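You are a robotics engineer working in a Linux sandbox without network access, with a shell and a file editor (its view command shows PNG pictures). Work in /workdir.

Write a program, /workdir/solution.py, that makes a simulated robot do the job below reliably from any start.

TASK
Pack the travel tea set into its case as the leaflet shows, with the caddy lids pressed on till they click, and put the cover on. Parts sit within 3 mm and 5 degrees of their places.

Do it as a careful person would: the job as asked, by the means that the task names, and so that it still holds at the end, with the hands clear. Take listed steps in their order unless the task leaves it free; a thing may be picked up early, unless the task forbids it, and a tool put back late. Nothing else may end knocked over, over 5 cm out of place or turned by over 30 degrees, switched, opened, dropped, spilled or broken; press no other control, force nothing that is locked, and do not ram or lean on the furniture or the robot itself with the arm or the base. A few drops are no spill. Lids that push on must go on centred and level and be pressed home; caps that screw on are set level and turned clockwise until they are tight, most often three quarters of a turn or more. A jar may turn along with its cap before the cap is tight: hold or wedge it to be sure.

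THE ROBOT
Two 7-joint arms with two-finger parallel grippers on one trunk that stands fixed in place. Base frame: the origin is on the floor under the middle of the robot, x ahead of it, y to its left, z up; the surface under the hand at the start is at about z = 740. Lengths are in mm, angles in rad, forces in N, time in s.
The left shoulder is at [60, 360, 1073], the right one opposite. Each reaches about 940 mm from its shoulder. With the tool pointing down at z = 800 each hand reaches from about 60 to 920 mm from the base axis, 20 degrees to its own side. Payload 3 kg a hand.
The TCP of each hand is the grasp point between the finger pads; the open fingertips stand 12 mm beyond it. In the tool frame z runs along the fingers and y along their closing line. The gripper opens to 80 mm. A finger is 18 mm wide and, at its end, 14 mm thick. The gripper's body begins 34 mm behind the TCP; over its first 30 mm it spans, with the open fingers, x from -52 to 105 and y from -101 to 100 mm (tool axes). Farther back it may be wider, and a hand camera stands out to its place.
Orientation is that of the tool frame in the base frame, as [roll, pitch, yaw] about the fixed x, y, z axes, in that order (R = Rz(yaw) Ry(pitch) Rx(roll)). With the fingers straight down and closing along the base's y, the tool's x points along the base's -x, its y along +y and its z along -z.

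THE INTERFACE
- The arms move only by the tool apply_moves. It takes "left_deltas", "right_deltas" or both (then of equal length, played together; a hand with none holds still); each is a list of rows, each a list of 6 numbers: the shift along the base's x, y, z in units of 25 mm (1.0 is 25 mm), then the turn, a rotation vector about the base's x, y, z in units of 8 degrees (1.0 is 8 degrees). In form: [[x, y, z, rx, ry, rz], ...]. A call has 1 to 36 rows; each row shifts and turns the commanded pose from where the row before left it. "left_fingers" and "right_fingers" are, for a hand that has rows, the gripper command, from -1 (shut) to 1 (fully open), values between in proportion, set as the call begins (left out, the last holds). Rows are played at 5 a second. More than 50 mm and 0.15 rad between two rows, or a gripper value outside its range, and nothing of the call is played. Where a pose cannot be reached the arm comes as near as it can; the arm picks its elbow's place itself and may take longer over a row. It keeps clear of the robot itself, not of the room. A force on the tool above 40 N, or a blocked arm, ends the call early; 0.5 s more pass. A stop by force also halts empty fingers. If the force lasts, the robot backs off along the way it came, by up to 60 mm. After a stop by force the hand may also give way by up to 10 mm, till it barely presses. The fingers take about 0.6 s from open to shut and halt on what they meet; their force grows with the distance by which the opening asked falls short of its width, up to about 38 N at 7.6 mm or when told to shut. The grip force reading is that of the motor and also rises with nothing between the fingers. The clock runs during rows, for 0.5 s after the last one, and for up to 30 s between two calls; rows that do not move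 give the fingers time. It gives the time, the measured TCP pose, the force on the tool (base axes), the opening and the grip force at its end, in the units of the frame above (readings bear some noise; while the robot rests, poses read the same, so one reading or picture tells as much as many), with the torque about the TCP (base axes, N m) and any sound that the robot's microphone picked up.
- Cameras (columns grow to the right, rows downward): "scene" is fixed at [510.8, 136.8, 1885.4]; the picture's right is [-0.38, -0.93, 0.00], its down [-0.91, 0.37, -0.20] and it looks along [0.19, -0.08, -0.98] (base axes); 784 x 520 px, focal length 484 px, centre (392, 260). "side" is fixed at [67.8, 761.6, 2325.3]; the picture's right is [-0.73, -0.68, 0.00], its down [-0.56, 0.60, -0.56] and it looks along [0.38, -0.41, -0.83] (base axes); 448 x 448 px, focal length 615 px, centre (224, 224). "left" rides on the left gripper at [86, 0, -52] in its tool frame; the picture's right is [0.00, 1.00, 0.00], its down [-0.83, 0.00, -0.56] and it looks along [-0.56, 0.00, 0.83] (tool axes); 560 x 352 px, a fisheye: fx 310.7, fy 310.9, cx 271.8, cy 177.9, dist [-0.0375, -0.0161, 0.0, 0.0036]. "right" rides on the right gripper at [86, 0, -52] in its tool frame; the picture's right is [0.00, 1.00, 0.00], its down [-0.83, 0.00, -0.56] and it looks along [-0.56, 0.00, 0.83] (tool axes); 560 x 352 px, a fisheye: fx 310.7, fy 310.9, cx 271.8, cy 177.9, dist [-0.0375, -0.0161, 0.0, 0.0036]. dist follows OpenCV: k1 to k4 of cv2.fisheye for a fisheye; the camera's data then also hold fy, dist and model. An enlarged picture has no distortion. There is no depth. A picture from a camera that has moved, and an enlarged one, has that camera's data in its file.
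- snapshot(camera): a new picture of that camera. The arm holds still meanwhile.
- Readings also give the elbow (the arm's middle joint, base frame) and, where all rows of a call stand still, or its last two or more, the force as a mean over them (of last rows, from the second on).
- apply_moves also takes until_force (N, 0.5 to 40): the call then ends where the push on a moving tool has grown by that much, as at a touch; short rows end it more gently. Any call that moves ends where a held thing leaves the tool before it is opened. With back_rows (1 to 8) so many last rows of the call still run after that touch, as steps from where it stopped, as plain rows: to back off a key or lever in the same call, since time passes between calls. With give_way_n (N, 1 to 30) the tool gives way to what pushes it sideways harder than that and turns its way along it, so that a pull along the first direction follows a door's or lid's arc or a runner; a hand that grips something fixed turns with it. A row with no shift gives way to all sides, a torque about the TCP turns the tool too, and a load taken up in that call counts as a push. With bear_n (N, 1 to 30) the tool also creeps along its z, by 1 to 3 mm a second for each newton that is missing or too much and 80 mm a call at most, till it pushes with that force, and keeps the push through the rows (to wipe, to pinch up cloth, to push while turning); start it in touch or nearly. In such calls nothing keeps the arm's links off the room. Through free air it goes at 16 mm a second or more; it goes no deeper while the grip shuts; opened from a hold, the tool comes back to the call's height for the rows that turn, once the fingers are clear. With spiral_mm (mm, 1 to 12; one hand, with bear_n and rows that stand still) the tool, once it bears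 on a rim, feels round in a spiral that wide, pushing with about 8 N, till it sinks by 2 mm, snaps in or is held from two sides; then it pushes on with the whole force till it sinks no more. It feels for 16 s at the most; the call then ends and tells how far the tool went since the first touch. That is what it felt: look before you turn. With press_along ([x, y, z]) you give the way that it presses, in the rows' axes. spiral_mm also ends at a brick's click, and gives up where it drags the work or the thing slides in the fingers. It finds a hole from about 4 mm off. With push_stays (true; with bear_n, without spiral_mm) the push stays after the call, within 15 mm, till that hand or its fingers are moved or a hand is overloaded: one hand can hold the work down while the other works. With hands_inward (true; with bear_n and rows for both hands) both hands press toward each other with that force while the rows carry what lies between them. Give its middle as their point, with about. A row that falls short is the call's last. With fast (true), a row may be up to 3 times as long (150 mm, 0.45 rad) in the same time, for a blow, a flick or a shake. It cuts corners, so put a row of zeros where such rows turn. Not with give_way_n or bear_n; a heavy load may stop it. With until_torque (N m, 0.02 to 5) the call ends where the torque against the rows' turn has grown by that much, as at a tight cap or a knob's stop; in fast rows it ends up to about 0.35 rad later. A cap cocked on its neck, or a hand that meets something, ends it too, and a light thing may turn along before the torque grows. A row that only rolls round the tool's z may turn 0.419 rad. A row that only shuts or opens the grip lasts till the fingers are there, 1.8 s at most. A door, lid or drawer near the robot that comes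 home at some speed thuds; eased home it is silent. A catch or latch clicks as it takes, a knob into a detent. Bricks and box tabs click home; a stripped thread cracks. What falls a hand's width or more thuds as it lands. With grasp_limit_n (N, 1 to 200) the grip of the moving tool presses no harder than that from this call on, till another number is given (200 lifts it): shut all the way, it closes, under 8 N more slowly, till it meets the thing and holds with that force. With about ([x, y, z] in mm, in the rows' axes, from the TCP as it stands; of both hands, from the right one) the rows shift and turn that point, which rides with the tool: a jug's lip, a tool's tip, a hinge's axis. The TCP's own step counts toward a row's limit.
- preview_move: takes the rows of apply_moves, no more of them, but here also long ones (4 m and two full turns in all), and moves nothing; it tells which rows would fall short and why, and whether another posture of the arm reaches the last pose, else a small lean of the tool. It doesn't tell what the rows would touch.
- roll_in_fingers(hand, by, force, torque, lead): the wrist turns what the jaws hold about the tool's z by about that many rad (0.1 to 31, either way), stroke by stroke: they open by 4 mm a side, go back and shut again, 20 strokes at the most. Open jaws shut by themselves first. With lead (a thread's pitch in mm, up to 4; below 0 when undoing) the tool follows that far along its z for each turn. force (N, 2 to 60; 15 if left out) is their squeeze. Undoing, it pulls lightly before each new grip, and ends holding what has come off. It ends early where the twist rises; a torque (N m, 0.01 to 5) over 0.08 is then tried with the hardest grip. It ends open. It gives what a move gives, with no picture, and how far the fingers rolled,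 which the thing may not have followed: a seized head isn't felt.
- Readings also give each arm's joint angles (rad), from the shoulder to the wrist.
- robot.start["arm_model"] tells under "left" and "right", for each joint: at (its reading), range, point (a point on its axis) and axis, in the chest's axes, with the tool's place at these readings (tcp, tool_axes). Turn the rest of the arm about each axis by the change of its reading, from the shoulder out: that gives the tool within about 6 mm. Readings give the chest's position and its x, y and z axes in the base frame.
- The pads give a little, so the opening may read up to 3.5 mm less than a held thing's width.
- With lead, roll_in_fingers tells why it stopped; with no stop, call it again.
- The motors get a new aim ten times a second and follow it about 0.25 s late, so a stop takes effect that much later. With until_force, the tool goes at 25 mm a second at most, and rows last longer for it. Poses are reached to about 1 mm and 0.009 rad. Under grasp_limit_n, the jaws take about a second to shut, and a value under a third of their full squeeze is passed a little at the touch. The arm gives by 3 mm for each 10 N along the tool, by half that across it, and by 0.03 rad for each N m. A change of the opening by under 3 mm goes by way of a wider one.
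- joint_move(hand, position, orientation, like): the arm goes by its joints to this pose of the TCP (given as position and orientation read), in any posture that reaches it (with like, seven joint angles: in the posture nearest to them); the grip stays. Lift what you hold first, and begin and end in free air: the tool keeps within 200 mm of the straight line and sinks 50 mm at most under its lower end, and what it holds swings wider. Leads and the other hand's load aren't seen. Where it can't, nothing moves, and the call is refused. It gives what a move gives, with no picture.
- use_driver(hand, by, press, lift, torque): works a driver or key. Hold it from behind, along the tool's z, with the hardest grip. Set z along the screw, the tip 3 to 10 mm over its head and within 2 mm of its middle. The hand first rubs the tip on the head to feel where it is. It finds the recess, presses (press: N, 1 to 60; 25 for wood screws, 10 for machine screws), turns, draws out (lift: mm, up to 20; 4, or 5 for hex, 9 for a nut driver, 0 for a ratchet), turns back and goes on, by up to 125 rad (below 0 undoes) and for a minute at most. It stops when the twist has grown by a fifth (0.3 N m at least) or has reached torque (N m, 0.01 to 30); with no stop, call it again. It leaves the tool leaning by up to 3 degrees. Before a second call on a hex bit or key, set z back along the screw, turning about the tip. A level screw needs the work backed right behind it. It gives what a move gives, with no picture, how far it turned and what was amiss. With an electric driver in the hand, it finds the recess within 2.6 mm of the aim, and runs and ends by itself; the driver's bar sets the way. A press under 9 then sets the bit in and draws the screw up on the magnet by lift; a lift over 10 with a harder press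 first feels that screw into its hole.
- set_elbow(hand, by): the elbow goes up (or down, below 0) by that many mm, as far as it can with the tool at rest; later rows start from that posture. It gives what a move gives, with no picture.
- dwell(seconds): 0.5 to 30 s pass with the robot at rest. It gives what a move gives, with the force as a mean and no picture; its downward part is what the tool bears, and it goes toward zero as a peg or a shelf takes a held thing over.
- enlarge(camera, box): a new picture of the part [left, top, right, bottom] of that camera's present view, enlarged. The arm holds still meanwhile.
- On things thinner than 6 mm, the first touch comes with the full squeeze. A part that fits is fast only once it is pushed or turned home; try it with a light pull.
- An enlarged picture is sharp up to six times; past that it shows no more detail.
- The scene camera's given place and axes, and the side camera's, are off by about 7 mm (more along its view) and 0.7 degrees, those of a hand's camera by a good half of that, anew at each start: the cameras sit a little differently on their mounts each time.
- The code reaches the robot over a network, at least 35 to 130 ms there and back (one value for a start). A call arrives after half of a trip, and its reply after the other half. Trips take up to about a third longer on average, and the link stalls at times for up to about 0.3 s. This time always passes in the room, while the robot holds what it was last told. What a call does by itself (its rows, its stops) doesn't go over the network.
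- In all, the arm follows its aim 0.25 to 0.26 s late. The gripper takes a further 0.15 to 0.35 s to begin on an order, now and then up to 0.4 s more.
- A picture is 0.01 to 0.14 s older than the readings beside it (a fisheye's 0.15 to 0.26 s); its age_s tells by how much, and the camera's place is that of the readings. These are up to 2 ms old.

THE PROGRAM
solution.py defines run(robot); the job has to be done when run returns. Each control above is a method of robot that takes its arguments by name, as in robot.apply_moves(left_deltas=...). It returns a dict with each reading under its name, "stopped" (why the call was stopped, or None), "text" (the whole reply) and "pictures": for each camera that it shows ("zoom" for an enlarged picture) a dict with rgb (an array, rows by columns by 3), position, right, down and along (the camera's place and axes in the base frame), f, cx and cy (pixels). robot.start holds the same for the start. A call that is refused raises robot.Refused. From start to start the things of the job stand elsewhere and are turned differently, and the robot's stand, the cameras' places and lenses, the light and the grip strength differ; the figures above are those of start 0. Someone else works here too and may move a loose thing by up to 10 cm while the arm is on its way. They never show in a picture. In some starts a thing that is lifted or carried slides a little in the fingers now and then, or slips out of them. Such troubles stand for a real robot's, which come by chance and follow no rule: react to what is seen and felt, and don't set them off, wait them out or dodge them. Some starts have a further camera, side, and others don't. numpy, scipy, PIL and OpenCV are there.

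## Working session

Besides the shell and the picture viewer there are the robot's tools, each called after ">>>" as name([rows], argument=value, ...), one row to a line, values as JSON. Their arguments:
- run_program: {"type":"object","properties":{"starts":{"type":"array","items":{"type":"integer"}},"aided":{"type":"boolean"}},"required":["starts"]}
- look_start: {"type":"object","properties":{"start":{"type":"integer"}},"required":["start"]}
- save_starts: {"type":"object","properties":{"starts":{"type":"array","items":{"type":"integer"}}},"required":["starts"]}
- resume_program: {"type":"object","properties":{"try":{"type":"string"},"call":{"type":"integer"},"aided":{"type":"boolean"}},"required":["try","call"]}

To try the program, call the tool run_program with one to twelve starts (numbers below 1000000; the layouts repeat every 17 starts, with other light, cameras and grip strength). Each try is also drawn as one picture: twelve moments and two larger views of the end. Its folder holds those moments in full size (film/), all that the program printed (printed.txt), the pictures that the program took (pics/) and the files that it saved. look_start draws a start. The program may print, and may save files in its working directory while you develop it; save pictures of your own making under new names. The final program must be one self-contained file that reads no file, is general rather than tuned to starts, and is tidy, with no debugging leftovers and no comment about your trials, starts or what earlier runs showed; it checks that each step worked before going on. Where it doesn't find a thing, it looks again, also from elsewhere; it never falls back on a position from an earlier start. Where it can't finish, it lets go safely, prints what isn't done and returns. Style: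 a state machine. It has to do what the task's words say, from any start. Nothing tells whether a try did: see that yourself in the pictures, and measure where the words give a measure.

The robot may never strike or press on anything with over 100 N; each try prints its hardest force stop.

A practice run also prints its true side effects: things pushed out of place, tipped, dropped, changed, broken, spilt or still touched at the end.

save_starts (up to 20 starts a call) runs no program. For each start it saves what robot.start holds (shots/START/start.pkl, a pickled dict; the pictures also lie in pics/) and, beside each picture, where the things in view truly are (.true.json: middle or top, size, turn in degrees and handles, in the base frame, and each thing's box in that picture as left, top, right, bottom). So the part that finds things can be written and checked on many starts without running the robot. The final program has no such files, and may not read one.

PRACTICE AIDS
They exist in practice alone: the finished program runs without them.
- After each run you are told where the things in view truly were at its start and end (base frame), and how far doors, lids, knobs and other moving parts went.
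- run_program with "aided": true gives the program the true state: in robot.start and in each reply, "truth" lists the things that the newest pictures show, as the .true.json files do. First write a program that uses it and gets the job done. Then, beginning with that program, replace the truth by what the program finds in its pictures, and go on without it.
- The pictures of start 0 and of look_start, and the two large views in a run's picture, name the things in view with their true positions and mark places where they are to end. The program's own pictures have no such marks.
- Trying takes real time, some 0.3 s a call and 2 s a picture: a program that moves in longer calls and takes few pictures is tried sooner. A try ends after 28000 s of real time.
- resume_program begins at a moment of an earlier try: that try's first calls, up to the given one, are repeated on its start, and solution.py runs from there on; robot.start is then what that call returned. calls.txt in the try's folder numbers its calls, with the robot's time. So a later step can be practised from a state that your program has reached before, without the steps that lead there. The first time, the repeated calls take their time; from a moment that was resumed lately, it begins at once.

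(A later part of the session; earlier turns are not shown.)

>>> run_program(starts=[17,18,19,20,21,22,23,24,25,26,27,28], aided=true)

```text
start 17: the program ran to its end; ended at 90 s after 34 calls; force stops 0; side effects: none; picture: runs/017_start17/film.png
truly, at the start (base frame, mm): tea case middle [787.0, -55.0, 758.0], turned -91.0 degrees; small teapot middle [946.0, -303.0, 765.0], turned -47.0 degrees; tall infuser middle [937.0, -440.0, 761.0], turned -89.0 degrees; small teapot lid middle [812.0, -280.0, 753.0], turned -81.0 degrees; tea pitcher middle [818.0, -369.0, 769.0], turned -96.0 degrees; shallow strainer middle [794.0, -505.0, 753.0], turned -85.0 degrees; tasting cup middle [675.0, 156.0, 756.0], turned -106.0 degrees; tasting cup middle [667.0, 232.0, 756.0], turned -91.0 degrees; tasting cup middle [637.0, 335.0, 756.0], turned -119.0 degrees; tasting cup middle [771.0, 141.0, 756.0], turned -77.0 degrees; tasting cup middle [748.0, 249.0, 756.0], turned -73.0 degrees; tasting cup middle [757.0, 343.0, 756.0], turned -92.0 degrees; red tea caddy middle [637.0, -174.0, 769.0], turned -100.0 degrees; blue tea caddy middle [736.0, -296.0, 769.0], turned -114.0 degrees; tea scoop middle [682.0, -457.0, 749.0], turned 1.0 degrees; case cover middle [925.0, 250.0, 799.0], turned -90.0 degrees
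truly, at the end (base frame, mm): tea case middle [863.0, -67.0, 758.0], turned -80.0 degrees; small teapot middle [946.0, -303.0, 765.0], turned -47.0 degrees; tall infuser middle [937.0, -440.0, 761.0], turned -89.0 degrees; small teapot lid middle [812.0, -280.0, 753.0], turned -81.0 degrees; tea pitcher middle [818.0, -369.0, 769.0], turned -96.0 degrees; shallow strainer middle [794.0, -505.0, 753.0], turned -85.0 degrees; tasting cup middle [675.0, 156.0, 756.0], turned -106.0 degrees; tasting cup middle [667.0, 232.0, 756.0], turned -91.0 degrees; tasting cup middle [637.0, 335.0, 756.0], turned -119.0 degrees; tasting cup middle [771.0, 141.0, 756.0], turned -77.0 degrees; tasting cup middle [748.0, 249.0, 756.0], turned -73.0 degrees; tasting cup middle [757.0, 343.0, 756.0], turned -92.0 degrees; red tea caddy middle [637.0, -174.0, 769.0], turned -100.0 degrees; blue tea caddy middle [736.0, -296.0, 769.0], turned -114.0 degrees; tea scoop middle [682.0, -457.0, 749.0], turned 1.0 degrees; case cover middle [925.0, 250.0, 799.0], turned -90.0 degrees
  return _methods._mean(a, axis=axis, dtype=dtype,
  ret = ret.dtype.type(ret / rcount)

start 18: the program ran to its end; ended at 253 s after 99 calls; force stops 0; side effects: none; picture: runs/017_start18/film.png
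truly, at the start (base frame, mm): tea case middle [741.0, -70.0, 758.0], turned -90.0 degrees; small teapot middle [919.0, -213.0, 765.0], turned -64.0 degrees; tall infuser middle [903.0, -364.0, 761.0], turned -86.0 degrees; small teapot lid middle [825.0, -264.0, 753.0], turned -88.0 degrees; tea pitcher middle [821.0, -372.0, 769.0], turned -81.0 degrees; shallow strainer middle [884.0, -478.0, 753.0], turned -62.0 degrees; tasting cup middle [635.0, 171.0, 756.0], turned -90.0 degrees; tasting cup middle [663.0, 257.0, 756.0], turned -77.0 degrees; tasting cup middle [643.0, 348.0, 756.0], turned -111.0 degrees; tasting cup middle [753.0, 157.0, 756.0], turned -102.0 degrees; tasting cup middle [759.0, 231.0, 756.0], turned -95.0 degrees; tasting cup middle [761.0, 363.0, 756.0], turned -102.0 degrees; red tea caddy middle [743.0, -265.0, 769.0], turned -102.0 degrees; blue tea caddy middle [719.0, -330.0, 769.0], turned -86.0 degrees; tea scoop middle [732.0, -446.0, 749.0], turned 14.0 degrees; case cover middle [918.0, 298.0, 799.0], turned -92.0 degrees
truly, at the end (base frame, mm): tea case middle [741.0, -70.0, 758.0], turned -90.0 degrees; small teapot middle [919.0, -213.0, 765.0], turned -64.0 degrees; tall infuser middle [903.0, -364.0, 761.0], turned -86.0 degrees; small teapot lid middle [825.0, -264.0, 753.0], turned -88.0 degrees; tea pitcher middle [821.0, -372.0, 769.0], turned -81.0 degrees; shallow strainer middle [884.0, -478.0, 753.0], turned -62.0 degrees; tasting cup middle [635.0, 171.0, 756.0], turned -90.0 degrees; tasting cup middle [663.0, 257.0, 756.0], turned -77.0 degrees; tasting cup middle [643.0, 348.0, 756.0], turned -111.0 degrees; tasting cup middle [753.0, 157.0, 756.0], turned -102.0 degrees; tasting cup middle [759.0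, 231.0, 756.0], turned -95.0 degrees; tasting cup middle [761.0, 363.0, 756.0], turned -102.0 degrees; red tea caddy middle [743.0, -265.0, 769.0], turned -102.0 degrees; blue tea caddy middle [719.0, -330.0, 769.0], turned -86.0 degrees; tea scoop middle [732.0, -446.0, 749.0], turned 14.0 degrees; case cover middle [918.0, 298.0, 799.0], turned -92.0 degrees

start 19: the program ran to its end; ended at 1010 s after 349 calls; force stops 0; side effects: none; picture: runs/017_start19/film.png
truly, at the start (base frame, mm): tea case middle [770.0, -52.0, 758.0], turned -88.0 degrees; small teapot middle [939.0, -234.0, 765.0], turned -77.0 degrees; tall infuser middle [904.0, -394.0, 761.0], turned -112.0 degrees; small teapot lid middle [827.0, -248.0, 753.0], turned -79.0 degrees; tea pitcher middle [806.0, -341.0, 769.0], turned -95.0 degrees; shallow strainer middle [823.0, -443.0, 753.0], turned -78.0 degrees; tasting cup middle [640.0, 170.0, 756.0], turned -96.0 degrees; tasting cup middle [677.0, 242.0, 756.0], turned -93.0 degrees; tasting cup middle [675.0, 338.0, 756.0], turned -105.0 degrees; tasting cup middle [761.0, 174.0, 756.0], turned -80.0 degrees; tasting cup middle [765.0, 255.0, 756.0], turned -89.0 degrees; tasting cup middle [753.0, 327.0, 756.0], turned -93.0 degrees; red tea caddy middle [717.0, -264.0, 769.0], turned -105.0 degrees; blue tea caddy middle [717.0, -356.0, 769.0], turned -93.0 degrees; tea scoop middle [705.0, -460.0, 749.0], turned 23.0 degrees; case cover middle [912.0, 264.0, 799.0], turned -89.0 degrees
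truly, at the end (base frame, mm): tea case middle [770.0, -52.0, 758.0], turned -88.0 degrees; small teapot middle [939.0, -234.0, 765.0], turned -77.0 degrees; tall infuser middle [786.0, -384.0, 761.0], turned -82.0 degrees; small teapot lid middle [734.0, -335.0, 753.0], turned -86.0 degrees; tea pitcher middle [822.0, -85.0, 787.0], turned -89.0 degrees; shallow strainer middle [823.0, -443.0, 753.0], turned -78.0 degrees; tasting cup middle [711.0, 44.0, 774.0], turned -101.0 degrees; tasting cup middle [715.0, -22.0, 774.0], turned -113.0 degrees; tasting cup middle [714.0, -21.0, 783.0], turned -133.0 degrees; tasting cup middle [715.0, -88.0, 774.0], turned -177.0 degrees; tasting cup middle [716.0, -88.0, 783.0], turned -125.0 degrees; tasting cup middle [712.0, 45.0, 783.0], turned -113.0 degrees; red tea caddy middle [825.0, -154.0, 787.0], turned -96.0 degrees; blue tea caddy middle [722.0, -157.0, 787.0], turned -76.0 degrees; tea scoop middle [765.0, -23.0, 778.0], turned 92.0 degrees; case cover middle [912.0, 264.0, 799.0], turned -89.0 degrees

start 20: the program ran to its end; ended at 749 s after 380 calls; force stops 0; side effects: none; picture: runs/017_start20/film.png
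truly, at the start (base frame, mm): tea case middle [768.0, -65.0, 758.0], turned -96.0 degrees; small teapot middle [955.0, -315.0, 765.0], turned -55.0 degrees; tall infuser middle [913.0, -472.0, 761.0], turned -73.0 degrees; small teapot lid middle [847.0, -285.0, 753.0], turned -96.0 degrees; tea pitcher middle [809.0, -369.0, 769.0], turned -107.0 degrees; shallow strainer middle [833.0, -465.0, 753.0], turned -88.0 degrees; tasting cup middle [652.0, 139.0, 756.0], turned -110.0 degrees; tasting cup middle [659.0, 250.0, 756.0], turned -91.0 degrees; tasting cup middle [672.0, 333.0, 756.0], turned -104.0 degrees; tasting cup middle [743.0, 160.0, 756.0], turned -85.0 degrees; tasting cup middle [760.0, 237.0, 756.0], turned -87.0 degrees; tasting cup middle [756.0, 328.0, 756.0], turned -110.0 degrees; red tea caddy middle [733.0, -258.0, 769.0], turned -98.0 degrees; blue tea caddy middle [730.0, -345.0, 769.0], turned -90.0 degrees; tea scoop middle [657.0, -444.0, 749.0], turned 19.0 degrees; case cover middle [925.0, 250.0, 799.0], turned -90.0 degrees
truly, at the end (base frame, mm): tea case middle [768.0, -65.0, 758.0], turned -96.0 degrees; small teapot middle [826.0, -4.0, 783.0], turned -98.0 degrees; tall infuser middle [827.0, -4.0, 795.0], turned -41.0 degrees; small teapot lid middle [827.0, -4.0, 824.0], turned -95.0 degrees; tea pitcher middle [815.0, -103.0, 787.0], turned -94.0 degrees; shallow strainer middle [815.0, -104.0, 811.0], turned -65.0 degrees; tasting cup middle [724.0, 39.0, 774.0], turned -117.0 degrees; tasting cup middle [709.0, -91.0, 774.0], turned -119.0 degrees; tasting cup middle [715.0, -27.0, 783.0], turned -133.0 degrees; tasting cup middle [716.0, -26.0, 774.0], turned -69.0 degrees; tasting cup middle [709.0, -91.0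, 783.0], turned -124.0 degrees; tasting cup middle [723.0, 39.0, 783.0], turned -132.0 degrees; red tea caddy middle [808.0, -173.0, 787.0], turned -97.0 degrees; blue tea caddy middle [706.0, -162.0, 787.0], turned -65.0 degrees; tea scoop middle [767.0, -34.0, 778.0], turned 84.0 degrees; case cover middle [768.0, -65.0, 825.0], turned -96.0 degrees

start 21: the program ran to its end; ended at 765 s after 392 calls; force stops 0; side effects: none; picture: runs/017_start21/film.png
truly, at the start (base frame, mm): tea case middle [785.0, -56.0, 758.0], turned -86.0 degrees; small teapot middle [922.0, -284.0, 765.0], turned -73.0 degrees; tall infuser middle [911.0, -405.0, 761.0], turned -117.0 degrees; small teapot lid middle [721.0, -254.0, 753.0], turned -77.0 degrees; tea pitcher middle [797.0, -353.0, 769.0], turned -95.0 degrees; shallow strainer middle [817.0, -497.0, 753.0], turned -61.0 degrees; tasting cup middle [628.0, 98.0, 756.0], turned -93.0 degrees; tasting cup middle [687.0, 192.0, 756.0], turned -84.0 degrees; tasting cup middle [675.0, 303.0, 756.0], turned -86.0 degrees; tasting cup middle [767.0, 167.0, 756.0], turned -97.0 degrees; tasting cup middle [771.0, 262.0, 756.0], turned -86.0 degrees; tasting cup middle [753.0, 353.0, 756.0], turned -76.0 degrees; red tea caddy middle [638.0, -214.0, 769.0], turned -100.0 degrees; blue tea caddy middle [716.0, -367.0, 769.0], turned -95.0 degrees; tea scoop middle [694.0, -484.0, 749.0], turned -9.0 degrees; case cover middle [925.0, 250.0, 799.0], turned -90.0 degrees
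truly, at the end (base frame, mm): tea case middle [785.0, -56.0, 758.0], turned -86.0 degrees; small teapot middle [831.0, 15.0, 783.0], turned -87.0 degrees; tall infuser middle [831.0, 15.0, 795.0], turned -84.0 degrees; small teapot lid middle [831.0, 15.0, 824.0], turned -110.0 degrees; tea pitcher middle [837.0, -84.0, 787.0], turned -86.0 degrees; shallow strainer middle [838.0, -84.0, 811.0], turned -34.0 degrees; tasting cup middle [721.0, 37.0, 774.0], turned -95.0 degrees; tasting cup middle [727.0, -29.0, 774.0], turned -96.0 degrees; tasting cup middle [722.0, 37.0, 783.0], turned -104.0 degrees; tasting cup middle [731.0, -93.0, 774.0], turned -175.0 degrees; tasting cup middle [730.0, -94.0, 783.0], turned -119.0 degrees; tasting cup middle [727.0, -28.0, 783.0], turned -109.0 degrees; red tea caddy middle [844.0, -155.0, 787.0], turned -103.0 degrees; blue tea caddy middle [743.0, -162.0, 787.0], turned -76.0 degrees; tea scoop middle [777.0, -27.0, 778.0], turned -86.0 degrees; case cover middle [784.0, -56.0, 825.0], turned -86.0 degrees

start 22: the program ran to its end; ended at 764 s after 346 calls; force stops 0; side effects: none; picture: runs/017_start22/film.png
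truly, at the start (base frame, mm): tea case middle [771.0, -59.0, 758.0], turned -82.0 degrees; small teapot middle [950.0, -256.0, 765.0], turned -72.0 degrees; tall infuser middle [945.0, -415.0, 761.0], turned -71.0 degrees; small teapot lid middle [796.0, -273.0, 753.0], turned -89.0 degrees; tea pitcher middle [833.0, -365.0, 769.0], turned -111.0 degrees; shallow strainer middle [819.0, -460.0, 753.0], turned -61.0 degrees; tasting cup middle [640.0, 171.0, 756.0], turned -98.0 degrees; tasting cup middle [701.0, 247.0, 756.0], turned -87.0 degrees; tasting cup middle [626.0, 365.0, 756.0], turned -83.0 degrees; tasting cup middle [748.0, 167.0, 756.0], turned -106.0 degrees; tasting cup middle [771.0, 246.0, 756.0], turned -90.0 degrees; tasting cup middle [740.0, 346.0, 756.0], turned -65.0 degrees; red tea caddy middle [710.0, -275.0, 769.0], turned -90.0 degrees; blue tea caddy middle [744.0, -362.0, 769.0], turned -106.0 degrees; tea scoop middle [680.0, -469.0, 749.0], turned -21.0 degrees; case cover middle [912.0, 259.0, 799.0], turned -89.0 degrees
truly, at the end (base frame, mm): tea case middle [771.0, -59.0, 758.0], turned -82.0 degrees; small teapot middle [966.0, -249.0, 765.0], turned -78.0 degrees; tall infuser middle [785.0, -385.0, 761.0], turned -150.0 degrees; small teapot lid middle [760.0, -310.0, 753.0], turned -96.0 degrees; tea pitcher middle [826.0, -84.0, 787.0], turned -80.0 degrees; shallow strainer middle [819.0, -460.0, 753.0], turned -61.0 degrees; tasting cup middle [703.0, 29.0, 774.0], turned -105.0 degrees; tasting cup middle [712.0, -34.0, 774.0], turned -177.0 degrees; tasting cup middle [721.0, -101.0, 783.0], turned -120.0 degrees; tasting cup middle [712.0, -35.0, 783.0], turned -129.0 degrees; tasting cup middle [721.0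, -102.0, 774.0], turned 165.0 degrees; tasting cup middle [702.0, 31.0, 783.0], turned -96.0 degrees; red tea caddy middle [834.0, -154.0, 787.0], turned -82.0 degrees; blue tea caddy middle [737.0, -167.0, 787.0], turned -91.0 degrees; tea scoop middle [762.0, -31.0, 778.0], turned 98.0 degrees; case cover middle [912.0, 259.0, 799.0], turned -89.0 degrees

start 23: the program ran to its end; ended at 690 s after 379 calls; force stops 0; side effects: none; picture: runs/017_start23/film.png
truly, at the start (base frame, mm): tea case middle [752.0, -69.0, 758.0], turned -95.0 degrees; small teapot middle [911.0, -231.0, 765.0], turned -95.0 degrees; tall infuser middle [920.0, -341.0, 761.0], turned -87.0 degrees; small teapot lid middle [827.0, -272.0, 753.0], turned -82.0 degrees; tea pitcher middle [815.0, -349.0, 769.0], turned -93.0 degrees; shallow strainer middle [872.0, -440.0, 753.0], turned -80.0 degrees; tasting cup middle [699.0, 165.0, 756.0], turned -87.0 degrees; tasting cup middle [647.0, 246.0, 756.0], turned -98.0 degrees; tasting cup middle [682.0, 332.0, 756.0], turned -74.0 degrees; tasting cup middle [780.0, 134.0, 756.0], turned -89.0 degrees; tasting cup middle [763.0, 243.0, 756.0], turned -87.0 degrees; tasting cup middle [767.0, 361.0, 756.0], turned -87.0 degrees; red tea caddy middle [753.0, -277.0, 769.0], turned -87.0 degrees; blue tea caddy middle [724.0, -368.0, 769.0], turned -102.0 degrees; tea scoop middle [663.0, -473.0, 749.0], turned 33.0 degrees; case cover middle [925.0, 250.0, 799.0], turned -90.0 degrees
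truly, at the end (base frame, mm): tea case middle [752.0, -69.0, 758.0], turned -95.0 degrees; small teapot middle [807.0, -6.0, 783.0], turned -94.0 degrees; tall infuser middle [807.0, -8.0, 795.0], turned -61.0 degrees; small teapot lid middle [808.0, -7.0, 824.0], turned -80.0 degrees; tea pitcher middle [799.0, -108.0, 787.0], turned -93.0 degrees; shallow strainer middle [799.0, -108.0, 811.0], turned -57.0 degrees; tasting cup middle [704.0, 33.0, 774.0], turned -100.0 degrees; tasting cup middle [699.0, -33.0, 774.0], turned -118.0 degrees; tasting cup middle [705.0, 33.0, 783.0], turned -102.0 degrees; tasting cup middle [694.0, -99.0, 783.0], turned -131.0 degrees; tasting cup middle [693.0, -98.0, 774.0], turned 171.0 degrees; tasting cup middle [698.0, -34.0, 783.0], turned -121.0 degrees; red tea caddy middle [795.0, -176.0, 787.0], turned -77.0 degrees; blue tea caddy middle [693.0, -167.0, 787.0], turned -83.0 degrees; tea scoop middle [749.0, -38.0, 778.0], turned 85.0 degrees; case cover middle [751.0, -70.0, 825.0], turned -94.0 degrees

start 24: the program ran to its end; ended at 91 s after 34 calls; force stops 0; side effects: none; picture: runs/017_start24/film.png
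truly, at the start (base frame, mm): tea case middle [774.0, -58.0, 758.0], turned -98.0 degrees; small teapot middle [922.0, -302.0, 765.0], turned -82.0 degrees; tall infuser middle [941.0, -447.0, 761.0], turned -124.0 degrees; small teapot lid middle [837.0, -279.0, 753.0], turned -95.0 degrees; tea pitcher middle [813.0, -371.0, 769.0], turned -107.0 degrees; shallow strainer middle [833.0, -469.0, 753.0], turned -112.0 degrees; tasting cup middle [661.0, 155.0, 756.0], turned -81.0 degrees; tasting cup middle [667.0, 241.0, 756.0], turned -78.0 degrees; tasting cup middle [634.0, 348.0, 756.0], turned -74.0 degrees; tasting cup middle [744.0, 161.0, 756.0], turned -100.0 degrees; tasting cup middle [771.0, 242.0, 756.0], turned -87.0 degrees; tasting cup middle [756.0, 354.0, 756.0], turned -82.0 degrees; red tea caddy middle [622.0, -191.0, 769.0], turned -85.0 degrees; blue tea caddy middle [758.0, -297.0, 769.0], turned -79.0 degrees; tea scoop middle [678.0, -452.0, 749.0], turned 9.0 degrees; case cover middle [918.0, 271.0, 799.0], turned -90.0 degrees
truly, at the end (base frame, mm): tea case middle [860.0, -71.0, 758.0], turned -82.0 degrees; small teapot middle [922.0, -302.0, 765.0], turned -82.0 degrees; tall infuser middle [941.0, -447.0, 761.0], turned -124.0 degrees; small teapot lid middle [837.0, -279.0, 753.0], turned -95.0 degrees; tea pitcher middle [813.0, -371.0, 769.0], turned -107.0 degrees; shallow strainer middle [833.0, -469.0, 753.0], turned -112.0 degrees; tasting cup middle [661.0, 155.0, 756.0], turned -81.0 degrees; tasting cup middle [667.0, 241.0, 756.0], turned -78.0 degrees; tasting cup middle [634.0, 348.0, 756.0], turned -74.0 degrees; tasting cup middle [744.0, 161.0, 756.0], turned -100.0 degrees; tasting cup middle [771.0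, 242.0, 756.0], turned -87.0 degrees; tasting cup middle [756.0, 354.0, 756.0], turned -82.0 degrees; red tea caddy middle [622.0, -191.0, 769.0], turned -85.0 degrees; blue tea caddy middle [758.0, -297.0, 769.0], turned -79.0 degrees; tea scoop middle [678.0, -452.0, 749.0], turned 9.0 degrees; case cover middle [918.0, 271.0, 799.0], turned -90.0 degrees
  return _methods._mean(a, axis=axis, dtype=dtype,
  ret = ret.dtype.type(ret / rcount)

start 25: the program ran to its end; ended at 278 s after 126 calls; force stops 0; side effects: none; picture: runs/017_start25/film.png
truly, at the start (base frame, mm): tea case middle [715.0, -61.0, 758.0], turned -86.0 degrees; small teapot middle [929.0, -281.0, 765.0], turned -74.0 degrees; tall infuser middle [939.0, -466.0, 761.0], turned -116.0 degrees; small teapot lid middle [813.0, -254.0, 753.0], turned -90.0 degrees; tea pitcher middle [817.0, -346.0, 769.0], turned -75.0 degrees; shallow strainer middle [838.0, -444.0, 753.0], turned -106.0 degrees; tasting cup middle [647.0, 145.0, 756.0], turned -89.0 degrees; tasting cup middle [675.0, 244.0, 756.0], turned -78.0 degrees; tasting cup middle [630.0, 350.0, 756.0], turned -100.0 degrees; tasting cup middle [731.0, 156.0, 756.0], turned -79.0 degrees; tasting cup middle [752.0, 242.0, 756.0], turned -90.0 degrees; tasting cup middle [733.0, 335.0, 756.0], turned -106.0 degrees; red tea caddy middle [739.0, -282.0, 769.0], turned -98.0 degrees; blue tea caddy middle [744.0, -387.0, 769.0], turned -89.0 degrees; tea scoop middle [681.0, -474.0, 749.0], turned 38.0 degrees; case cover middle [912.0, 257.0, 799.0], turned -89.0 degrees
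truly, at the end (base frame, mm): tea case middle [715.0, -61.0, 758.0], turned -86.0 degrees; small teapot middle [929.0, -281.0, 765.0], turned -74.0 degrees; tall infuser middle [939.0, -466.0, 761.0], turned -116.0 degrees; small teapot lid middle [813.0, -254.0, 753.0], turned -90.0 degrees; tea pitcher middle [817.0, -346.0, 769.0], turned -75.0 degrees; shallow strainer middle [838.0, -444.0, 753.0], turned -106.0 degrees; tasting cup middle [647.0, 145.0, 756.0], turned -89.0 degrees; tasting cup middle [675.0, 244.0, 756.0], turned -78.0 degrees; tasting cup middle [630.0, 350.0, 756.0], turned -100.0 degrees; tasting cup middle [731.0, 156.0, 756.0], turned -79.0 degrees; tasting cup middle [752.0, 242.0, 756.0], turned -90.0 degrees; tasting cup middle [733.0, 335.0, 756.0], turned -106.0 degrees; red tea caddy middle [739.0, -282.0, 769.0], turned -98.0 degrees; blue tea caddy middle [744.0, -387.0, 769.0], turned -89.0 degrees; tea scoop middle [681.0, -474.0, 749.0], turned 38.0 degrees; case cover middle [912.0, 257.0, 799.0], turned -89.0 degrees

start 26: the program ran to its end; ended at 665 s after 315 calls; force stops 0; side effects: none; picture: runs/017_start26/film.png
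truly, at the start (base frame, mm): tea case middle [751.0, -62.0, 758.0], turned -84.0 degrees; small teapot middle [923.0, -284.0, 765.0], turned -101.0 degrees; tall infuser middle [920.0, -443.0, 761.0], turned -74.0 degrees; small teapot lid middle [825.0, -260.0, 753.0], turned -76.0 degrees; tea pitcher middle [814.0, -380.0, 769.0], turned -104.0 degrees; shallow strainer middle [809.0, -501.0, 753.0], turned -78.0 degrees; tasting cup middle [671.0, 146.0, 756.0], turned -75.0 degrees; tasting cup middle [645.0, 231.0, 756.0], turned -73.0 degrees; tasting cup middle [696.0, 330.0, 756.0], turned -76.0 degrees; tasting cup middle [765.0, 162.0, 756.0], turned -93.0 degrees; tasting cup middle [727.0, 246.0, 756.0], turned -88.0 degrees; tasting cup middle [778.0, 373.0, 756.0], turned -99.0 degrees; red tea caddy middle [748.0, -275.0, 769.0], turned -89.0 degrees; blue tea caddy middle [723.0, -363.0, 769.0], turned -83.0 degrees; tea scoop middle [670.0, -459.0, 749.0], turned -20.0 degrees; case cover middle [925.0, 250.0, 799.0], turned -90.0 degrees
truly, at the end (base frame, mm): tea case middle [751.0, -62.0, 758.0], turned -84.0 degrees; small teapot middle [794.0, 10.0, 783.0], turned -83.0 degrees; tall infuser middle [795.0, 10.0, 795.0], turned -45.0 degrees; small teapot lid middle [795.0, 9.0, 824.0], turned -63.0 degrees; tea pitcher middle [805.0, -90.0, 787.0], turned -82.0 degrees; shallow strainer middle [805.0, -91.0, 811.0], turned -49.0 degrees; tasting cup middle [686.0, 29.0, 774.0], turned -85.0 degrees; tasting cup middle [699.0, -100.0, 774.0], turned -97.0 degrees; tasting cup middle [692.0, -37.0, 783.0], turned -108.0 degrees; tasting cup middle [692.0, -36.0, 774.0], turned -117.0 degrees; tasting cup middle [685.0, 29.0, 783.0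], turned -105.0 degrees; tasting cup middle [700.0, -101.0, 783.0], turned -138.0 degrees; red tea caddy middle [812.0, -160.0, 787.0], turned -83.0 degrees; blue tea caddy middle [712.0, -170.0, 787.0], turned -62.0 degrees; tea scoop middle [743.0, -32.0, 778.0], turned 96.0 degrees; case cover middle [750.0, -62.0, 825.0], turned -84.0 degrees

start 27: the program ran to its end; ended at 759 s after 364 calls; force stops 0; side effects: none; picture: runs/017_start27/film.png
truly, at the start (base frame, mm): tea case middle [783.0, -74.0, 758.0], turned -91.0 degrees; small teapot middle [922.0, -313.0, 765.0], turned -70.0 degrees; tall infuser middle [901.0, -438.0, 761.0], turned -86.0 degrees; small teapot lid middle [825.0, -260.0, 753.0], turned -90.0 degrees; tea pitcher middle [813.0, -342.0, 769.0], turned -61.0 degrees; shallow strainer middle [815.0, -473.0, 753.0], turned -105.0 degrees; tasting cup middle [624.0, 105.0, 756.0], turned -90.0 degrees; tasting cup middle [659.0, 204.0, 756.0], turned -120.0 degrees; tasting cup middle [683.0, 336.0, 756.0], turned -63.0 degrees; tasting cup middle [742.0, 152.0, 756.0], turned -85.0 degrees; tasting cup middle [761.0, 245.0, 756.0], turned -105.0 degrees; tasting cup middle [767.0, 358.0, 756.0], turned -78.0 degrees; red tea caddy middle [635.0, -205.0, 769.0], turned -94.0 degrees; blue tea caddy middle [718.0, -269.0, 769.0], turned -112.0 degrees; tea scoop middle [680.0, -475.0, 749.0], turned 26.0 degrees; case cover middle [913.0, 241.0, 799.0], turned -91.0 degrees
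truly, at the end (base frame, mm): tea case middle [782.0, -76.0, 758.0], turned -91.0 degrees; small teapot middle [833.0, -11.0, 783.0], turned -94.0 degrees; tall infuser middle [834.0, -10.0, 795.0], turned -61.0 degrees; small teapot lid middle [835.0, -11.0, 824.0], turned -121.0 degrees; tea pitcher middle [832.0, -110.0, 787.0], turned -90.0 degrees; shallow strainer middle [832.0, -111.0, 811.0], turned -77.0 degrees; tasting cup middle [728.0, 24.0, 774.0], turned -91.0 degrees; tasting cup middle [726.0, -109.0, 774.0], turned -137.0 degrees; tasting cup middle [729.0, 23.0, 783.0], turned -86.0 degrees; tasting cup middle [726.0, -44.0, 774.0], turned -102.0 degrees; tasting cup middle [726.0, -109.0, 783.0], turned -144.0 degrees; tasting cup middle [727.0, -45.0, 783.0], turned -110.0 degrees; red tea caddy middle [829.0, -180.0, 787.0], turned -95.0 degrees; blue tea caddy middle [730.0, -178.0, 787.0], turned -106.0 degrees; tea scoop middle [777.0, -46.0, 778.0], turned 89.0 degrees; case cover middle [781.0, -77.0, 825.0], turned -91.0 degrees

start 28: the program ran to its end; ended at 731 s after 321 calls; force stops 0; side effects: none; picture: runs/017_start28/film.png
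truly, at the start (base frame, mm): tea case middle [763.0, -64.0, 758.0], turned -91.0 degrees; small teapot middle [948.0, -275.0, 765.0], turned -103.0 degrees; tall infuser middle [924.0, -434.0, 761.0], turned -83.0 degrees; small teapot lid middle [850.0, -279.0, 753.0], turned -113.0 degrees; tea pitcher middle [808.0, -368.0, 769.0], turned -115.0 degrees; shallow strainer middle [773.0, -506.0, 753.0], turned -79.0 degrees; tasting cup middle [669.0, 132.0, 756.0], turned -82.0 degrees; tasting cup middle [662.0, 224.0, 756.0], turned -110.0 degrees; tasting cup middle [662.0, 374.0, 756.0], turned -94.0 degrees; tasting cup middle [772.0, 148.0, 756.0], turned -105.0 degrees; tasting cup middle [766.0, 245.0, 756.0], turned -93.0 degrees; tasting cup middle [766.0, 375.0, 756.0], turned -77.0 degrees; red tea caddy middle [730.0, -269.0, 769.0], turned -98.0 degrees; blue tea caddy middle [725.0, -366.0, 769.0], turned -95.0 degrees; tea scoop middle [662.0, -476.0, 749.0], turned 27.0 degrees; case cover middle [925.0, 250.0, 799.0], turned -90.0 degrees
truly, at the end (base frame, mm): tea case middle [763.0, -64.0, 758.0], turned -91.0 degrees; small teapot middle [987.0, -284.0, 765.0], turned -143.0 degrees; tall infuser middle [863.0, -459.0, 761.0], turned -61.0 degrees; small teapot lid middle [761.0, -360.0, 753.0], turned -121.0 degrees; tea pitcher middle [812.0, -100.0, 787.0], turned -90.0 degrees; shallow strainer middle [773.0, -506.0, 753.0], turned -79.0 degrees; tasting cup middle [709.0, 36.0, 774.0], turned -91.0 degrees; tasting cup middle [708.0, -32.0, 774.0], turned -127.0 degrees; tasting cup middle [710.0, 35.0, 783.0], turned -126.0 degrees; tasting cup middle [706.0, -96.0, 783.0], turned -137.0 degrees; tasting cup middle [705.0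, -96.0, 774.0], turned 175.0 degrees; tasting cup middle [708.0, -31.0, 783.0], turned -108.0 degrees; red tea caddy middle [812.0, -168.0, 787.0], turned -92.0 degrees; blue tea caddy middle [712.0, -167.0, 787.0], turned -82.0 degrees; tea scoop middle [759.0, -35.0, 778.0], turned 88.0 degrees; case cover middle [925.0, 250.0, 799.0], turned -90.0 degrees
```

```bash
cd /workdir; for s in 17 18 19 20 21 22 23 24 25 26 27 28; do echo "== $s"; grep -E '^## [a-z_]+:|^## (spiral|press|correct|Not|The)|Error|TRUTH' runs/017_start$s/log.txt | cut -c1-120 | uniq -c | head -14; done
```

```text
== 17
      1 ## calibrate: the right camera's views of the case do not agree
      1   TRUTH new place tea case [863. -67. 758.]
      6 ## calibrate: the left camera's views of the case do not agree
      1 ## Not done: scoop, lower cup 1, lower cup 2, lower cup 3, upper cup 1, upper cup 2, upper cup 3, blue caddy, red caddy,
== 18
      7 ## survey: the left arm did not get where it was sent
      1 ## Not done: scoop, lower cup 1, lower cup 2, lower cup 3, upper cup 1, upper cup 2, upper cup 3, blue caddy, red caddy,
== 19
      1 ## press snap -0.3
      1   TRUTH new place small teapot lid [ 734. -335.  753.]
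      7 ## choose: no way to take the teapot
      1 ## Not done: teapot, strainer, infuser, teapot lid, cover
== 20
      1 ## approach: the blue caddy is not where it was
      1   TRUTH new place blue tea caddy [ 742. -416.  770.]
      1   TRUTH new place small teapot [ 860. -360.  765.]
      1 ## The tea set is packed and the cover is on.
== 21
      1 ## calibrate: the right camera's views of the case do not agree
      1   TRUTH new place small teapot [ 866. -283.  765.]
      1 ## Not done: pitcher
== 22
      1 ## correct upper cup 3
      1 ## spiral at 8.7
      1 ## grasp: the fingers closed to 0 mm on the teapot
      1   TRUTH new place small teapot [ 966. -249.  765.]
      1   TRUTH new place tall infuser [ 785. -385.  761.]
      6 ## choose: no way to take the teapot
      1 ## Not done: teapot, strainer, infuser, teapot lid, cover
== 23
      1 ## seat: the cover met something over its place
      1 ## The tea set is packed and the cover is on.
== 24
      1 ## calibrate: the right camera's views of the case do not agree
      1   TRUTH new place tea case [860. -71. 758.]
      6 ## calibrate: the left camera's views of the case do not agree
      1 ## Not done: scoop, lower cup 1, lower cup 2, lower cup 3, upper cup 1, upper cup 2, upper cup 3, blue caddy, red caddy,
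== 25
      7 ## survey: the left arm did not get where it was sent
      1 ## Not done: scoop, lower cup 1, lower cup 2, lower cup 3, upper cup 1, upper cup 2, upper cup 3, blue caddy, red caddy,
== 26
      1 ## spiral at 6.6
      1 ## spiral at 2.3
      1 ## The tea set is packed and the cover is on.
== 27
      1 ## spiral at 4.1
      1   TRUTH new place small teapot [ 860. -335.  765.]
      1 ## The tea set is packed and the cover is on.
== 28
      1 ## grasp: the fingers closed to 0 mm on the teapot
      1   TRUTH new place small teapot [ 969. -280.  765.]
      1   TRUTH new place small teapot lid [ 761. -360.  753.]
      1 ## grasp: the fingers closed to 0 mm on the teapot
      1   TRUTH new place small teapot [ 987. -284.  765.]
      5 ## choose: no way to take the teapot
      1 ## Not done: teapot, strainer, infuser, teapot lid, cover
```

```bash
cd /workdir && for s in 18 25; do sed -n '/^SURVEY/,/^RECOVER/p' runs/017_start$s/log.txt | head -9 | cut -c1-220; done; grep -h "^  case" runs/017*/log.txt | cut -c1-200 | head -3; for s in 19 22 28; do echo == $s; grep -E "plan .*(teapot|infuser)" runs/017_start$s/log.txt | cut -c1-170; done; for s in 20 21 23 26 27; do echo == $s; grep -E "plan .*(teapot at)" runs/017_start$s/log.txt | cut -c1-170; done
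```

```text
SURVEY 
  f001_survey_case cNone ok=True m1.00 at[740.9 -69.7 740.5] yaw-89.88 lean0.0 moved[0. 0. 0.] [ 0.  0. -0.] free[ 0.1 -0.   0.2] [-0. -0.  0.] m1.00>1.00
  c35 t102.8 l n12 d[295.2 -70.1  -5.9] -> [ 705.5  360.  1028.9] ytl[-0.2 15.1 -0.1] F[ 0.3  0.7 -0.5] w79.5 g0.2   
  c37 t105.9 l n10 d[ 121.1 -215.    -2.1] -> [ 776.9  228.5 1026.9] ytl[-9.4 14.8 -0. ] F[ 0.1  0.5 -0.1] w79.5 g0.1   
  c38 t106.7 l n5 d[ 49.7 -83.5  -0.1] -> [ 776.4  226.5 1026.9] ytl[-9.9 14.9 -0. ] F[0.2 0.7 0.4] w79.5 g0.1   
## survey: the left arm did not get where it was sent
RECOVER 
SURVEY 
  c39 t110.3 l n13 d[-366.3  203.5    6.2] -> [ 410.7  431.9 1032.6] ytl[-0.  -0.3 -0. ] F[-0.2  0.9 -0.2] w79.5 g0.0 {'left_fingers': 1.0}  
SURVEY 
  f001_survey_case cNone ok=True m0.99 at[715.  -61.2 740.4] yaw-86.00 lean0.0 moved[0. 0. 0.] [ 0.  0. -0.] free[-0.1 -0.   0.2] [-0.  0. -0.] m0.99>0.99
  c38 t105.0 l n12 d[294.6 -68.5  -7.4] -> [ 703.9  361.1 1025.9] ytl[-0.  15.2  0.1] F[-0.4 -0.6  0.6] w79.6 g0.0   
  c40 t109.6 l n11 d[ 122.7 -216.1    0.8] -> [ 777.7  228.5 1025.6] ytl[-9.3 14.8 -0.1] F[-0.5 -0.5 -0.7] w79.6 g0.0   
  c41 t110.4 l n5 d[ 48.9 -83.5   1.1] -> [ 777.1  227.2 1025.3] ytl[-9.8 14.9 -0.1] F[0.5 0.3 0. ] w79.6 g0.1   
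## survey: the left arm did not get where it was sent
RECOVER 
SURVEY 
  c42 t114.0 l n13 d[-367.   202.9    7.9] -> [ 410.1  430.6 1033.8] ytl[ 0.1 -0.1 -0.3] F[ 0.3  1.3 -0.5] w79.6 g0.0 {'left_fingers': 1.0}  
  case [740.92, -69.75, 740.5] -89.87017030392109 {'scene': [-2.17, 1.98, 18.03, 0.04, -0.11, 0.07], 'left': [1.64, 5.0, 5.53, 0.57, -0.12, 0.29], 'right': [-1.85, 0.64, -1.18, -0.29, 0.35, -0.13]}
  case [770.13, -52.04, 740.4] -88.39550178802337 {'scene': [5.22, -0.81, 12.91, 0.34, -0.37, -0.06], 'left': [1.51, 1.84, -1.29, 0.06, 0.12, 0.16], 'right': [0.52, 0.98, -0.17, 0.07, 0.01, 0.26]}
  case [767.97, -64.95, 740.4] -96.25296031229826 {'scene': [-1.91, -0.47, -3.26, -0.39, -0.12, -0.13], 'left': [3.77, -0.66, -6.9, -0.35, 0.11, 0.28], 'right': [0.56, 0.83, 3.33, -0.07, 0.2, 0.57]}
== 19
  plan right teapot at[ 937.8 -234.   740.4] to[ 885.  -285.   740.4] cost10.7 TUG grasp[ -0.  -23.3  24.7] open78.0 cpu18.3
  plan right teapot lid at[ 826.2 -247.8  740.4] to[ 735.  -335.   740.4] cost2.0 LIFT grasp[ 0.   0.  28.5] open28.0 cpu24.7
  plan right infuser at[ 902.8 -393.6  740.4] to[ 785.  -385.   740.4] cost3.4 LIFT grasp[-1.  -0.1 49.9] open62.2 cpu25.4
  plan right teapot at[ 937.8 -234.   740.4] to[ 885.  -285.   740.4] cost10.7 TUG grasp[ -0.  -23.3  24.7] open78.0 cpu23.2
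  plan right teapot at[ 937.8 -234.   740.4] to[ 885.  -285.   740.4] cost10.7 TUG grasp[ -0.  -23.3  24.7] open78.0 cpu20.2
  plan right teapot at[ 937.8 -234.   740.4] to[ 885.  -310.   740.4] cost11.3 TUG grasp[ -0.  -26.3  29.7] open78.0 cpu17.1
  plan right teapot at[ 937.8 -234.   740.4] to[ 885.  -285.   740.4] cost10.7 TUG grasp[ -0.  -23.3  24.7] open78.0 cpu23.8
  plan right teapot at[ 937.8 -234.   740.4] to[ 885.  -285.   740.4] cost12.0 TUG grasp[ -0.  -26.3  24.7] open78.0 cpu15.5
  plan right teapot at[ 937.8 -234.   740.4] to[ 885.  -285.   740.4] cost12.0 TUG grasp[ -0.  -26.3  24.7] open78.0 cpu14.3
== 22
  plan right teapot at[ 949.9 -256.4  740.3] to[ 860.  -335.   740.3] cost16.8 TUG grasp[  3.9 -29.3  24.9] open78.0 cpu13.1
  plan right infuser at[ 944.2 -415.5  740.3] to[ 785.  -385.   740.3] cost8.1 LIFT grasp[-1.8  0.2 50.5] open62.2 cpu27.9
  plan right teapot lid at[ 795.8 -273.8  740.3] to[ 760.  -310.   740.3] cost1.7 LIFT grasp[ 0.   0.  28.5] open28.0 cpu23.2
== 28
  plan right teapot at[ 946.5 -275.4  740.4] to[ 910.  -335.   740.4] cost12.0 TUG grasp[ -0.  -23.6  29.9] open78.0 cpu14.0
  plan right teapot lid at[ 848.5 -278.3  740.4] to[ 760.  -360.   740.4] cost1.7 LIFT grasp[-0.3 -0.3 29.6] open28.0 cpu35.7
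  plan right teapot at[ 967.2 -280.7  740.4] to[ 860.  -385.   740.4] cost18.1 TUG grasp[  3.9 -29.8  24.9] open78.0 cpu30.8
  plan right infuser at[ 921.9 -433.6  740.4] to[ 860.  -460.   740.4] cost4.1 LIFT grasp[-1.3  0.  50.2] open62.2 cpu23.6
== 20
  plan right teapot at[ 954.7 -315.   740.4] to[ 860.  -360.   740.4] cost13.1 LIFT grasp[-5.  -5.  37.4] open78.0 cpu21.2
  plan right teapot at[ 859.7 -360.3  740.4] to[825.   -5.1 758.4] cost2.5 LIFT grasp[ 0.6 -0.8 39.4] open78.0 cpu7.7
== 21
  plan right teapot at[ 923.5 -282.5  740.5] to[ 860.  -285.   740.5] cost8.0 TUG grasp[ -0.  -23.   24.4] open78.0 cpu14.9
  plan right teapot at[ 867.4 -284.1  740.5] to[829.8  13.9 758.5] cost4.0 LIFT grasp[ 0.5 -0.9 39.4] open78.0 cpu4.4
== 23
  plan right teapot at[ 909.8 -232.   740.2] to[806.4  -7.2 758.2] cost7.9 LIFT grasp[-0.8 -1.4 39.9] open78.0 cpu4.4
== 26
  plan right teapot at[ 923.8 -283.7  740.4] to[793.8   8.8 758.4] cost10.0 LIFT grasp[ 0.7 -1.1 41.7] open78.0 cpu7.0
== 27
  plan right teapot at[ 922.1 -313.1  740.3] to[ 860.  -335.   740.3] cost6.8 LIFT grasp[-0.8 -1.  37.2] open78.0 cpu16.1
  plan right teapot at[ 860.  -336.3  740.3] to[832.5 -11.7 758.3] cost2.7 LIFT grasp[ 0.6 -0.8 39.4] open78.0 cpu13.7
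```

```bash
cd /workdir && for s in 22 28 20; do echo == $s; awk '/plan right teapot at/{n++} n==1' runs/017_start$s/log.txt | head -16 | cut -c1-190; done
```

```text
== 22
  plan right teapot at[ 949.9 -256.4  740.3] to[ 860.  -335.   740.3] cost16.8 TUG grasp[  3.9 -29.3  24.9] open78.0 cpu13.1
APPROACH 
  c265 t530.7 r n36 d[  97.4 -184.7  -24.9] -> [ 924.9 -268.7  836.5] ytl[205.4  32.   -0.2] F[0.7 0.5 0.3] w77.7 g0.0 {'right_fingers': 0.95}  
  c266 t531.6 r n2 d[0. 0. 0.] -> [ 924.6 -268.8  835.6] ytl[205.3  32.   -0.1] F[0.2 0.7 0.4] w77.7 g0.2 {'right_fingers': 0.95}  
  f073_approach_teapot c267 ok=True m0.63 at[ 950.3 -256.1  740.3] yaw-72.15 lean0.0 moved[ 0.3  0.3 -0. ] [ 0. -0. -0.] free[-0.2 -0.4 -1.4] [-0.3  0.4  0.1] m0.63>0.93
GRASP 
  c269 t533.4 r n2 d[ -1.1   0.1 -29.3] -> [ 922.3 -269.4  806. ] ytl[205.3  32.   -0.1] F[ 0.3 -0.7 -0.5] w77.7 g0.1   
  c270 t534.3 r n2 d[1.2 0.7 0.3] -> [ 923.1 -268.4  806.7] ytl[205.3  32.   -0.1] F[-0.9  0.3 -0.2] w77.7 g0.0   
  c271 t536.8 r n8 d[  0.4  -0.3 -41.5] -> [ 924.  -269.2  765. ] ytl[205.3  32.   -0.1] F[ 0.2 -0.7 -0.6] w77.7 g0.0 {'until_force': 7.0}  
  c272 t540.5 r n6 d[0. 0. 0.] -> [ 924.  -269.4  765.3] ytl[205.7  32.   -0.1] F[-0.3  0.3  0.3] w0.0 g0.1 {'grasp_limit_n': 30.0, 'right_fingers': -1.0}  
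## grasp: the fingers closed to 0 mm on the teapot
RECOVER 
  c273 t542.1 r n5 d[ 0.  0. 60.] -> [ 924.2 -269.8  824.4] ytl[205.5  32.1  -0.1] F[ 0.8  0.6 -0.7] w0.0 g0.0   
SURVEY 
  c274 t549.9 r n36 d[-454.  -141.3  194.3] -> [ 471.  -411.2 1018.9] ytl[23.8  3.4 -0.2] F[ 0.9 -1.4  0. ] w79.9 g0.0 {'right_fingers': 1.0}  
  c275 t551.6 r n6 d[-60.2 -18.8  14.4] -> [ 409.4 -428.7 1032.5] ytl[-0.1 -0.4  0.1] F[-1.3  0.  -1. ] w79.9 g0.0 {'right_fingers': 1.0}  
== 28
  plan right teapot at[ 946.5 -275.4  740.4] to[ 910.  -335.   740.4] cost12.0 TUG grasp[ -0.  -23.6  29.9] open78.0 cpu14.0
APPROACH 
  c233 t460.8 r n33 d[ 111.7 -170.3  -25.6] -> [ 924.3 -270.2  835.6] ytl[167.   32.1   0.2] F[0.2 0.1 0. ] w77.8 g0.1 {'right_fingers': 0.95}  
  f067_approach_teapot c234 ok=True m0.64 at[ 947.5 -275.5  740.4] yaw-103.20 lean0.0 moved[-0.  -0.1 -0. ] [ 0.  -0.  -0.1] free[-0.6  0.1 -1.5] [0.3 0.7 0.2] m0.64>0.89
GRASP 
  c236 t462.8 r n2 d[  0.2   0.1 -29.2] -> [ 924.3 -270.3  806.6] ytl[167.1  32.1   0.1] F[-0.1 -0.2 -1. ] w77.8 g0.0   
  c237 t465.1 r n7 d[  0.2   0.2 -36.3] -> [ 924.  -270.1  770.1] ytl[166.6  32.1  -0.3] F[-0.2 -0.4  0.1] w77.8 g0.0 {'until_force': 7.0}  
  c238 t468.1 r n6 d[0. 0. 0.] -> [ 924.  -270.   770.2] ytl[166.6  32.1  -0.3] F[ 0.1  0.1 -1.1] w0.0 g14.5 {'grasp_limit_n': 30.0, 'right_fingers': -1.0}  
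## grasp: the fingers closed to 0 mm on the teapot
RECOVER 
  c239 t469.6 r n5 d[ 0.  0. 60.] -> [ 924.1 -270.6  830.1] ytl[166.6  32.1  -0.3] F[ 1.   0.1 -0.2] w0.0 g14.8   
SURVEY 
  c240 t477.4 r n36 d[-514.1 -159.3  202.8] -> [ 410.  -429.4 1032.9] ytl[-0.1 -0.3  0.3] F[ 0.3 -0.9 -0.7] w79.9 g0.0 {'right_fingers': 1.0}  
  f068_survey_case cNone ok=True m0.89 at[762.3 -64.3 740.4] yaw-91.52 lean0.0 moved[-0.4 -0.2  0. ] [ 0. -0.  0.] free[-0.2 -0.6  1.5] [-0.2 -0.2 -0. ] m0.89>0.90
  cover [925.1 250.4 740.4] 90 m0.90; strainer [ 772.  -504.4  740.4] 0 m0.81; teapot [ 967.2 -280.7  740.4] -111 m0.80; infuser [ 921.9 -433.6  740.4] -0 m0.83; teapot lid [ 848.5 -278.3  7
CHOOSE 
== 20
  plan right teapot at[ 954.7 -315.   740.4] to[ 860.  -360.   740.4] cost13.1 LIFT grasp[-5.  -5.  37.4] open78.0 cpu21.2
APPROACH 
  c268 t532.3 r n36 d[ 133.  -211.3  -24.2] -> [ 948.4 -314.8  834.7] ytl[170.2  43.8   0.1] F[1.3 0.4 0.6] w78.1 g0.1 {'right_fingers': 0.95}  
  c269 t533.2 r n1 d[0. 0. 0.] -> [ 948.3 -314.7  834.6] ytl[170.2  43.8   0.1] F[-0.2  0.   0.4] w78.1 g0.0 {'right_fingers': 0.95}  
  f069_approach_teapot c270 ok=True m0.62 at[ 955.  -315.8  740.4] yaw-54.98 lean0.0 moved[ 0.3  0.2 -0. ] [-0.  -0.  -0.1] free[-0.2 -0.  -1.4] [0.  0.4 0. ] m0.62>0.89
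GRASP 
  c272 t535.2 r n2 d[ -0.2   0.1 -28.2] -> [ 948.8 -316.2  805.5] ytl[169.7  43.9   0.1] F[ 0.6 -0.5  0.6] w78.1 g0.1   
  c273 t536.2 r n2 d[-0.7  1.6  0.9] -> [ 947.3 -314.6  806.2] ytl[169.7  43.9   0.1] F[ 0.   0.9 -0.3] w78.1 g0.1   
  c274 t538.1 r n6 d[  0.8   0.  -28.4] -> [ 947.1 -312.3  778.8] ytl[170.3  44.1  -0.2] F[-0.9  0.8  0.5] w78.1 g0.1 {'until_force': 7.0}  
  c275 t539.1 r n2 d[ 1.  -2.3 -1. ] -> [ 947.5 -315.   777.4] ytl[170.3  44.2  -0.2] F[-0.8  0.2  0.4] w78.1 g0.0   
  c276 t542.0 r n6 d[0. 0. 0.] -> [ 947.5 -315.   777.3] ytl[170.3  44.2  -0.2] F[ 0.  -0.6  0. ] w62.4 g24.6 {'grasp_limit_n': 30.0, 'right_fingers': -1.0}  
CARRY 
  c277 t545.2 r n12 d[-91.7 -38.7  14.1] -> [ 857.  -354.1  791.4] ytl[120.6  44.1  -0.1] F[ 0.1  0.3 -0.6] w62.4 g24.3   
  f070_carry_teapot c278 ok=True m0.69 at[ 861.1 -361.1  753.1] yaw-104.74 lean0.1 moved[-0.1 -0.8 -1.3] [-0.  -0.  -0.1] free[ 0.1 -0.2 -1.3] [-0.  -0.   0.4] m0.61>0.69
SEAT 
  c279 t546.8 r n2 d[-1.1  1.1 -9.7] -> [ 855.8 -353.1  781.1] ytl[120.2  44.   -0.1] F[ 0.3 -0.3 -1. ] w62.4 g24.4 {'until_force': 8.0}  
```

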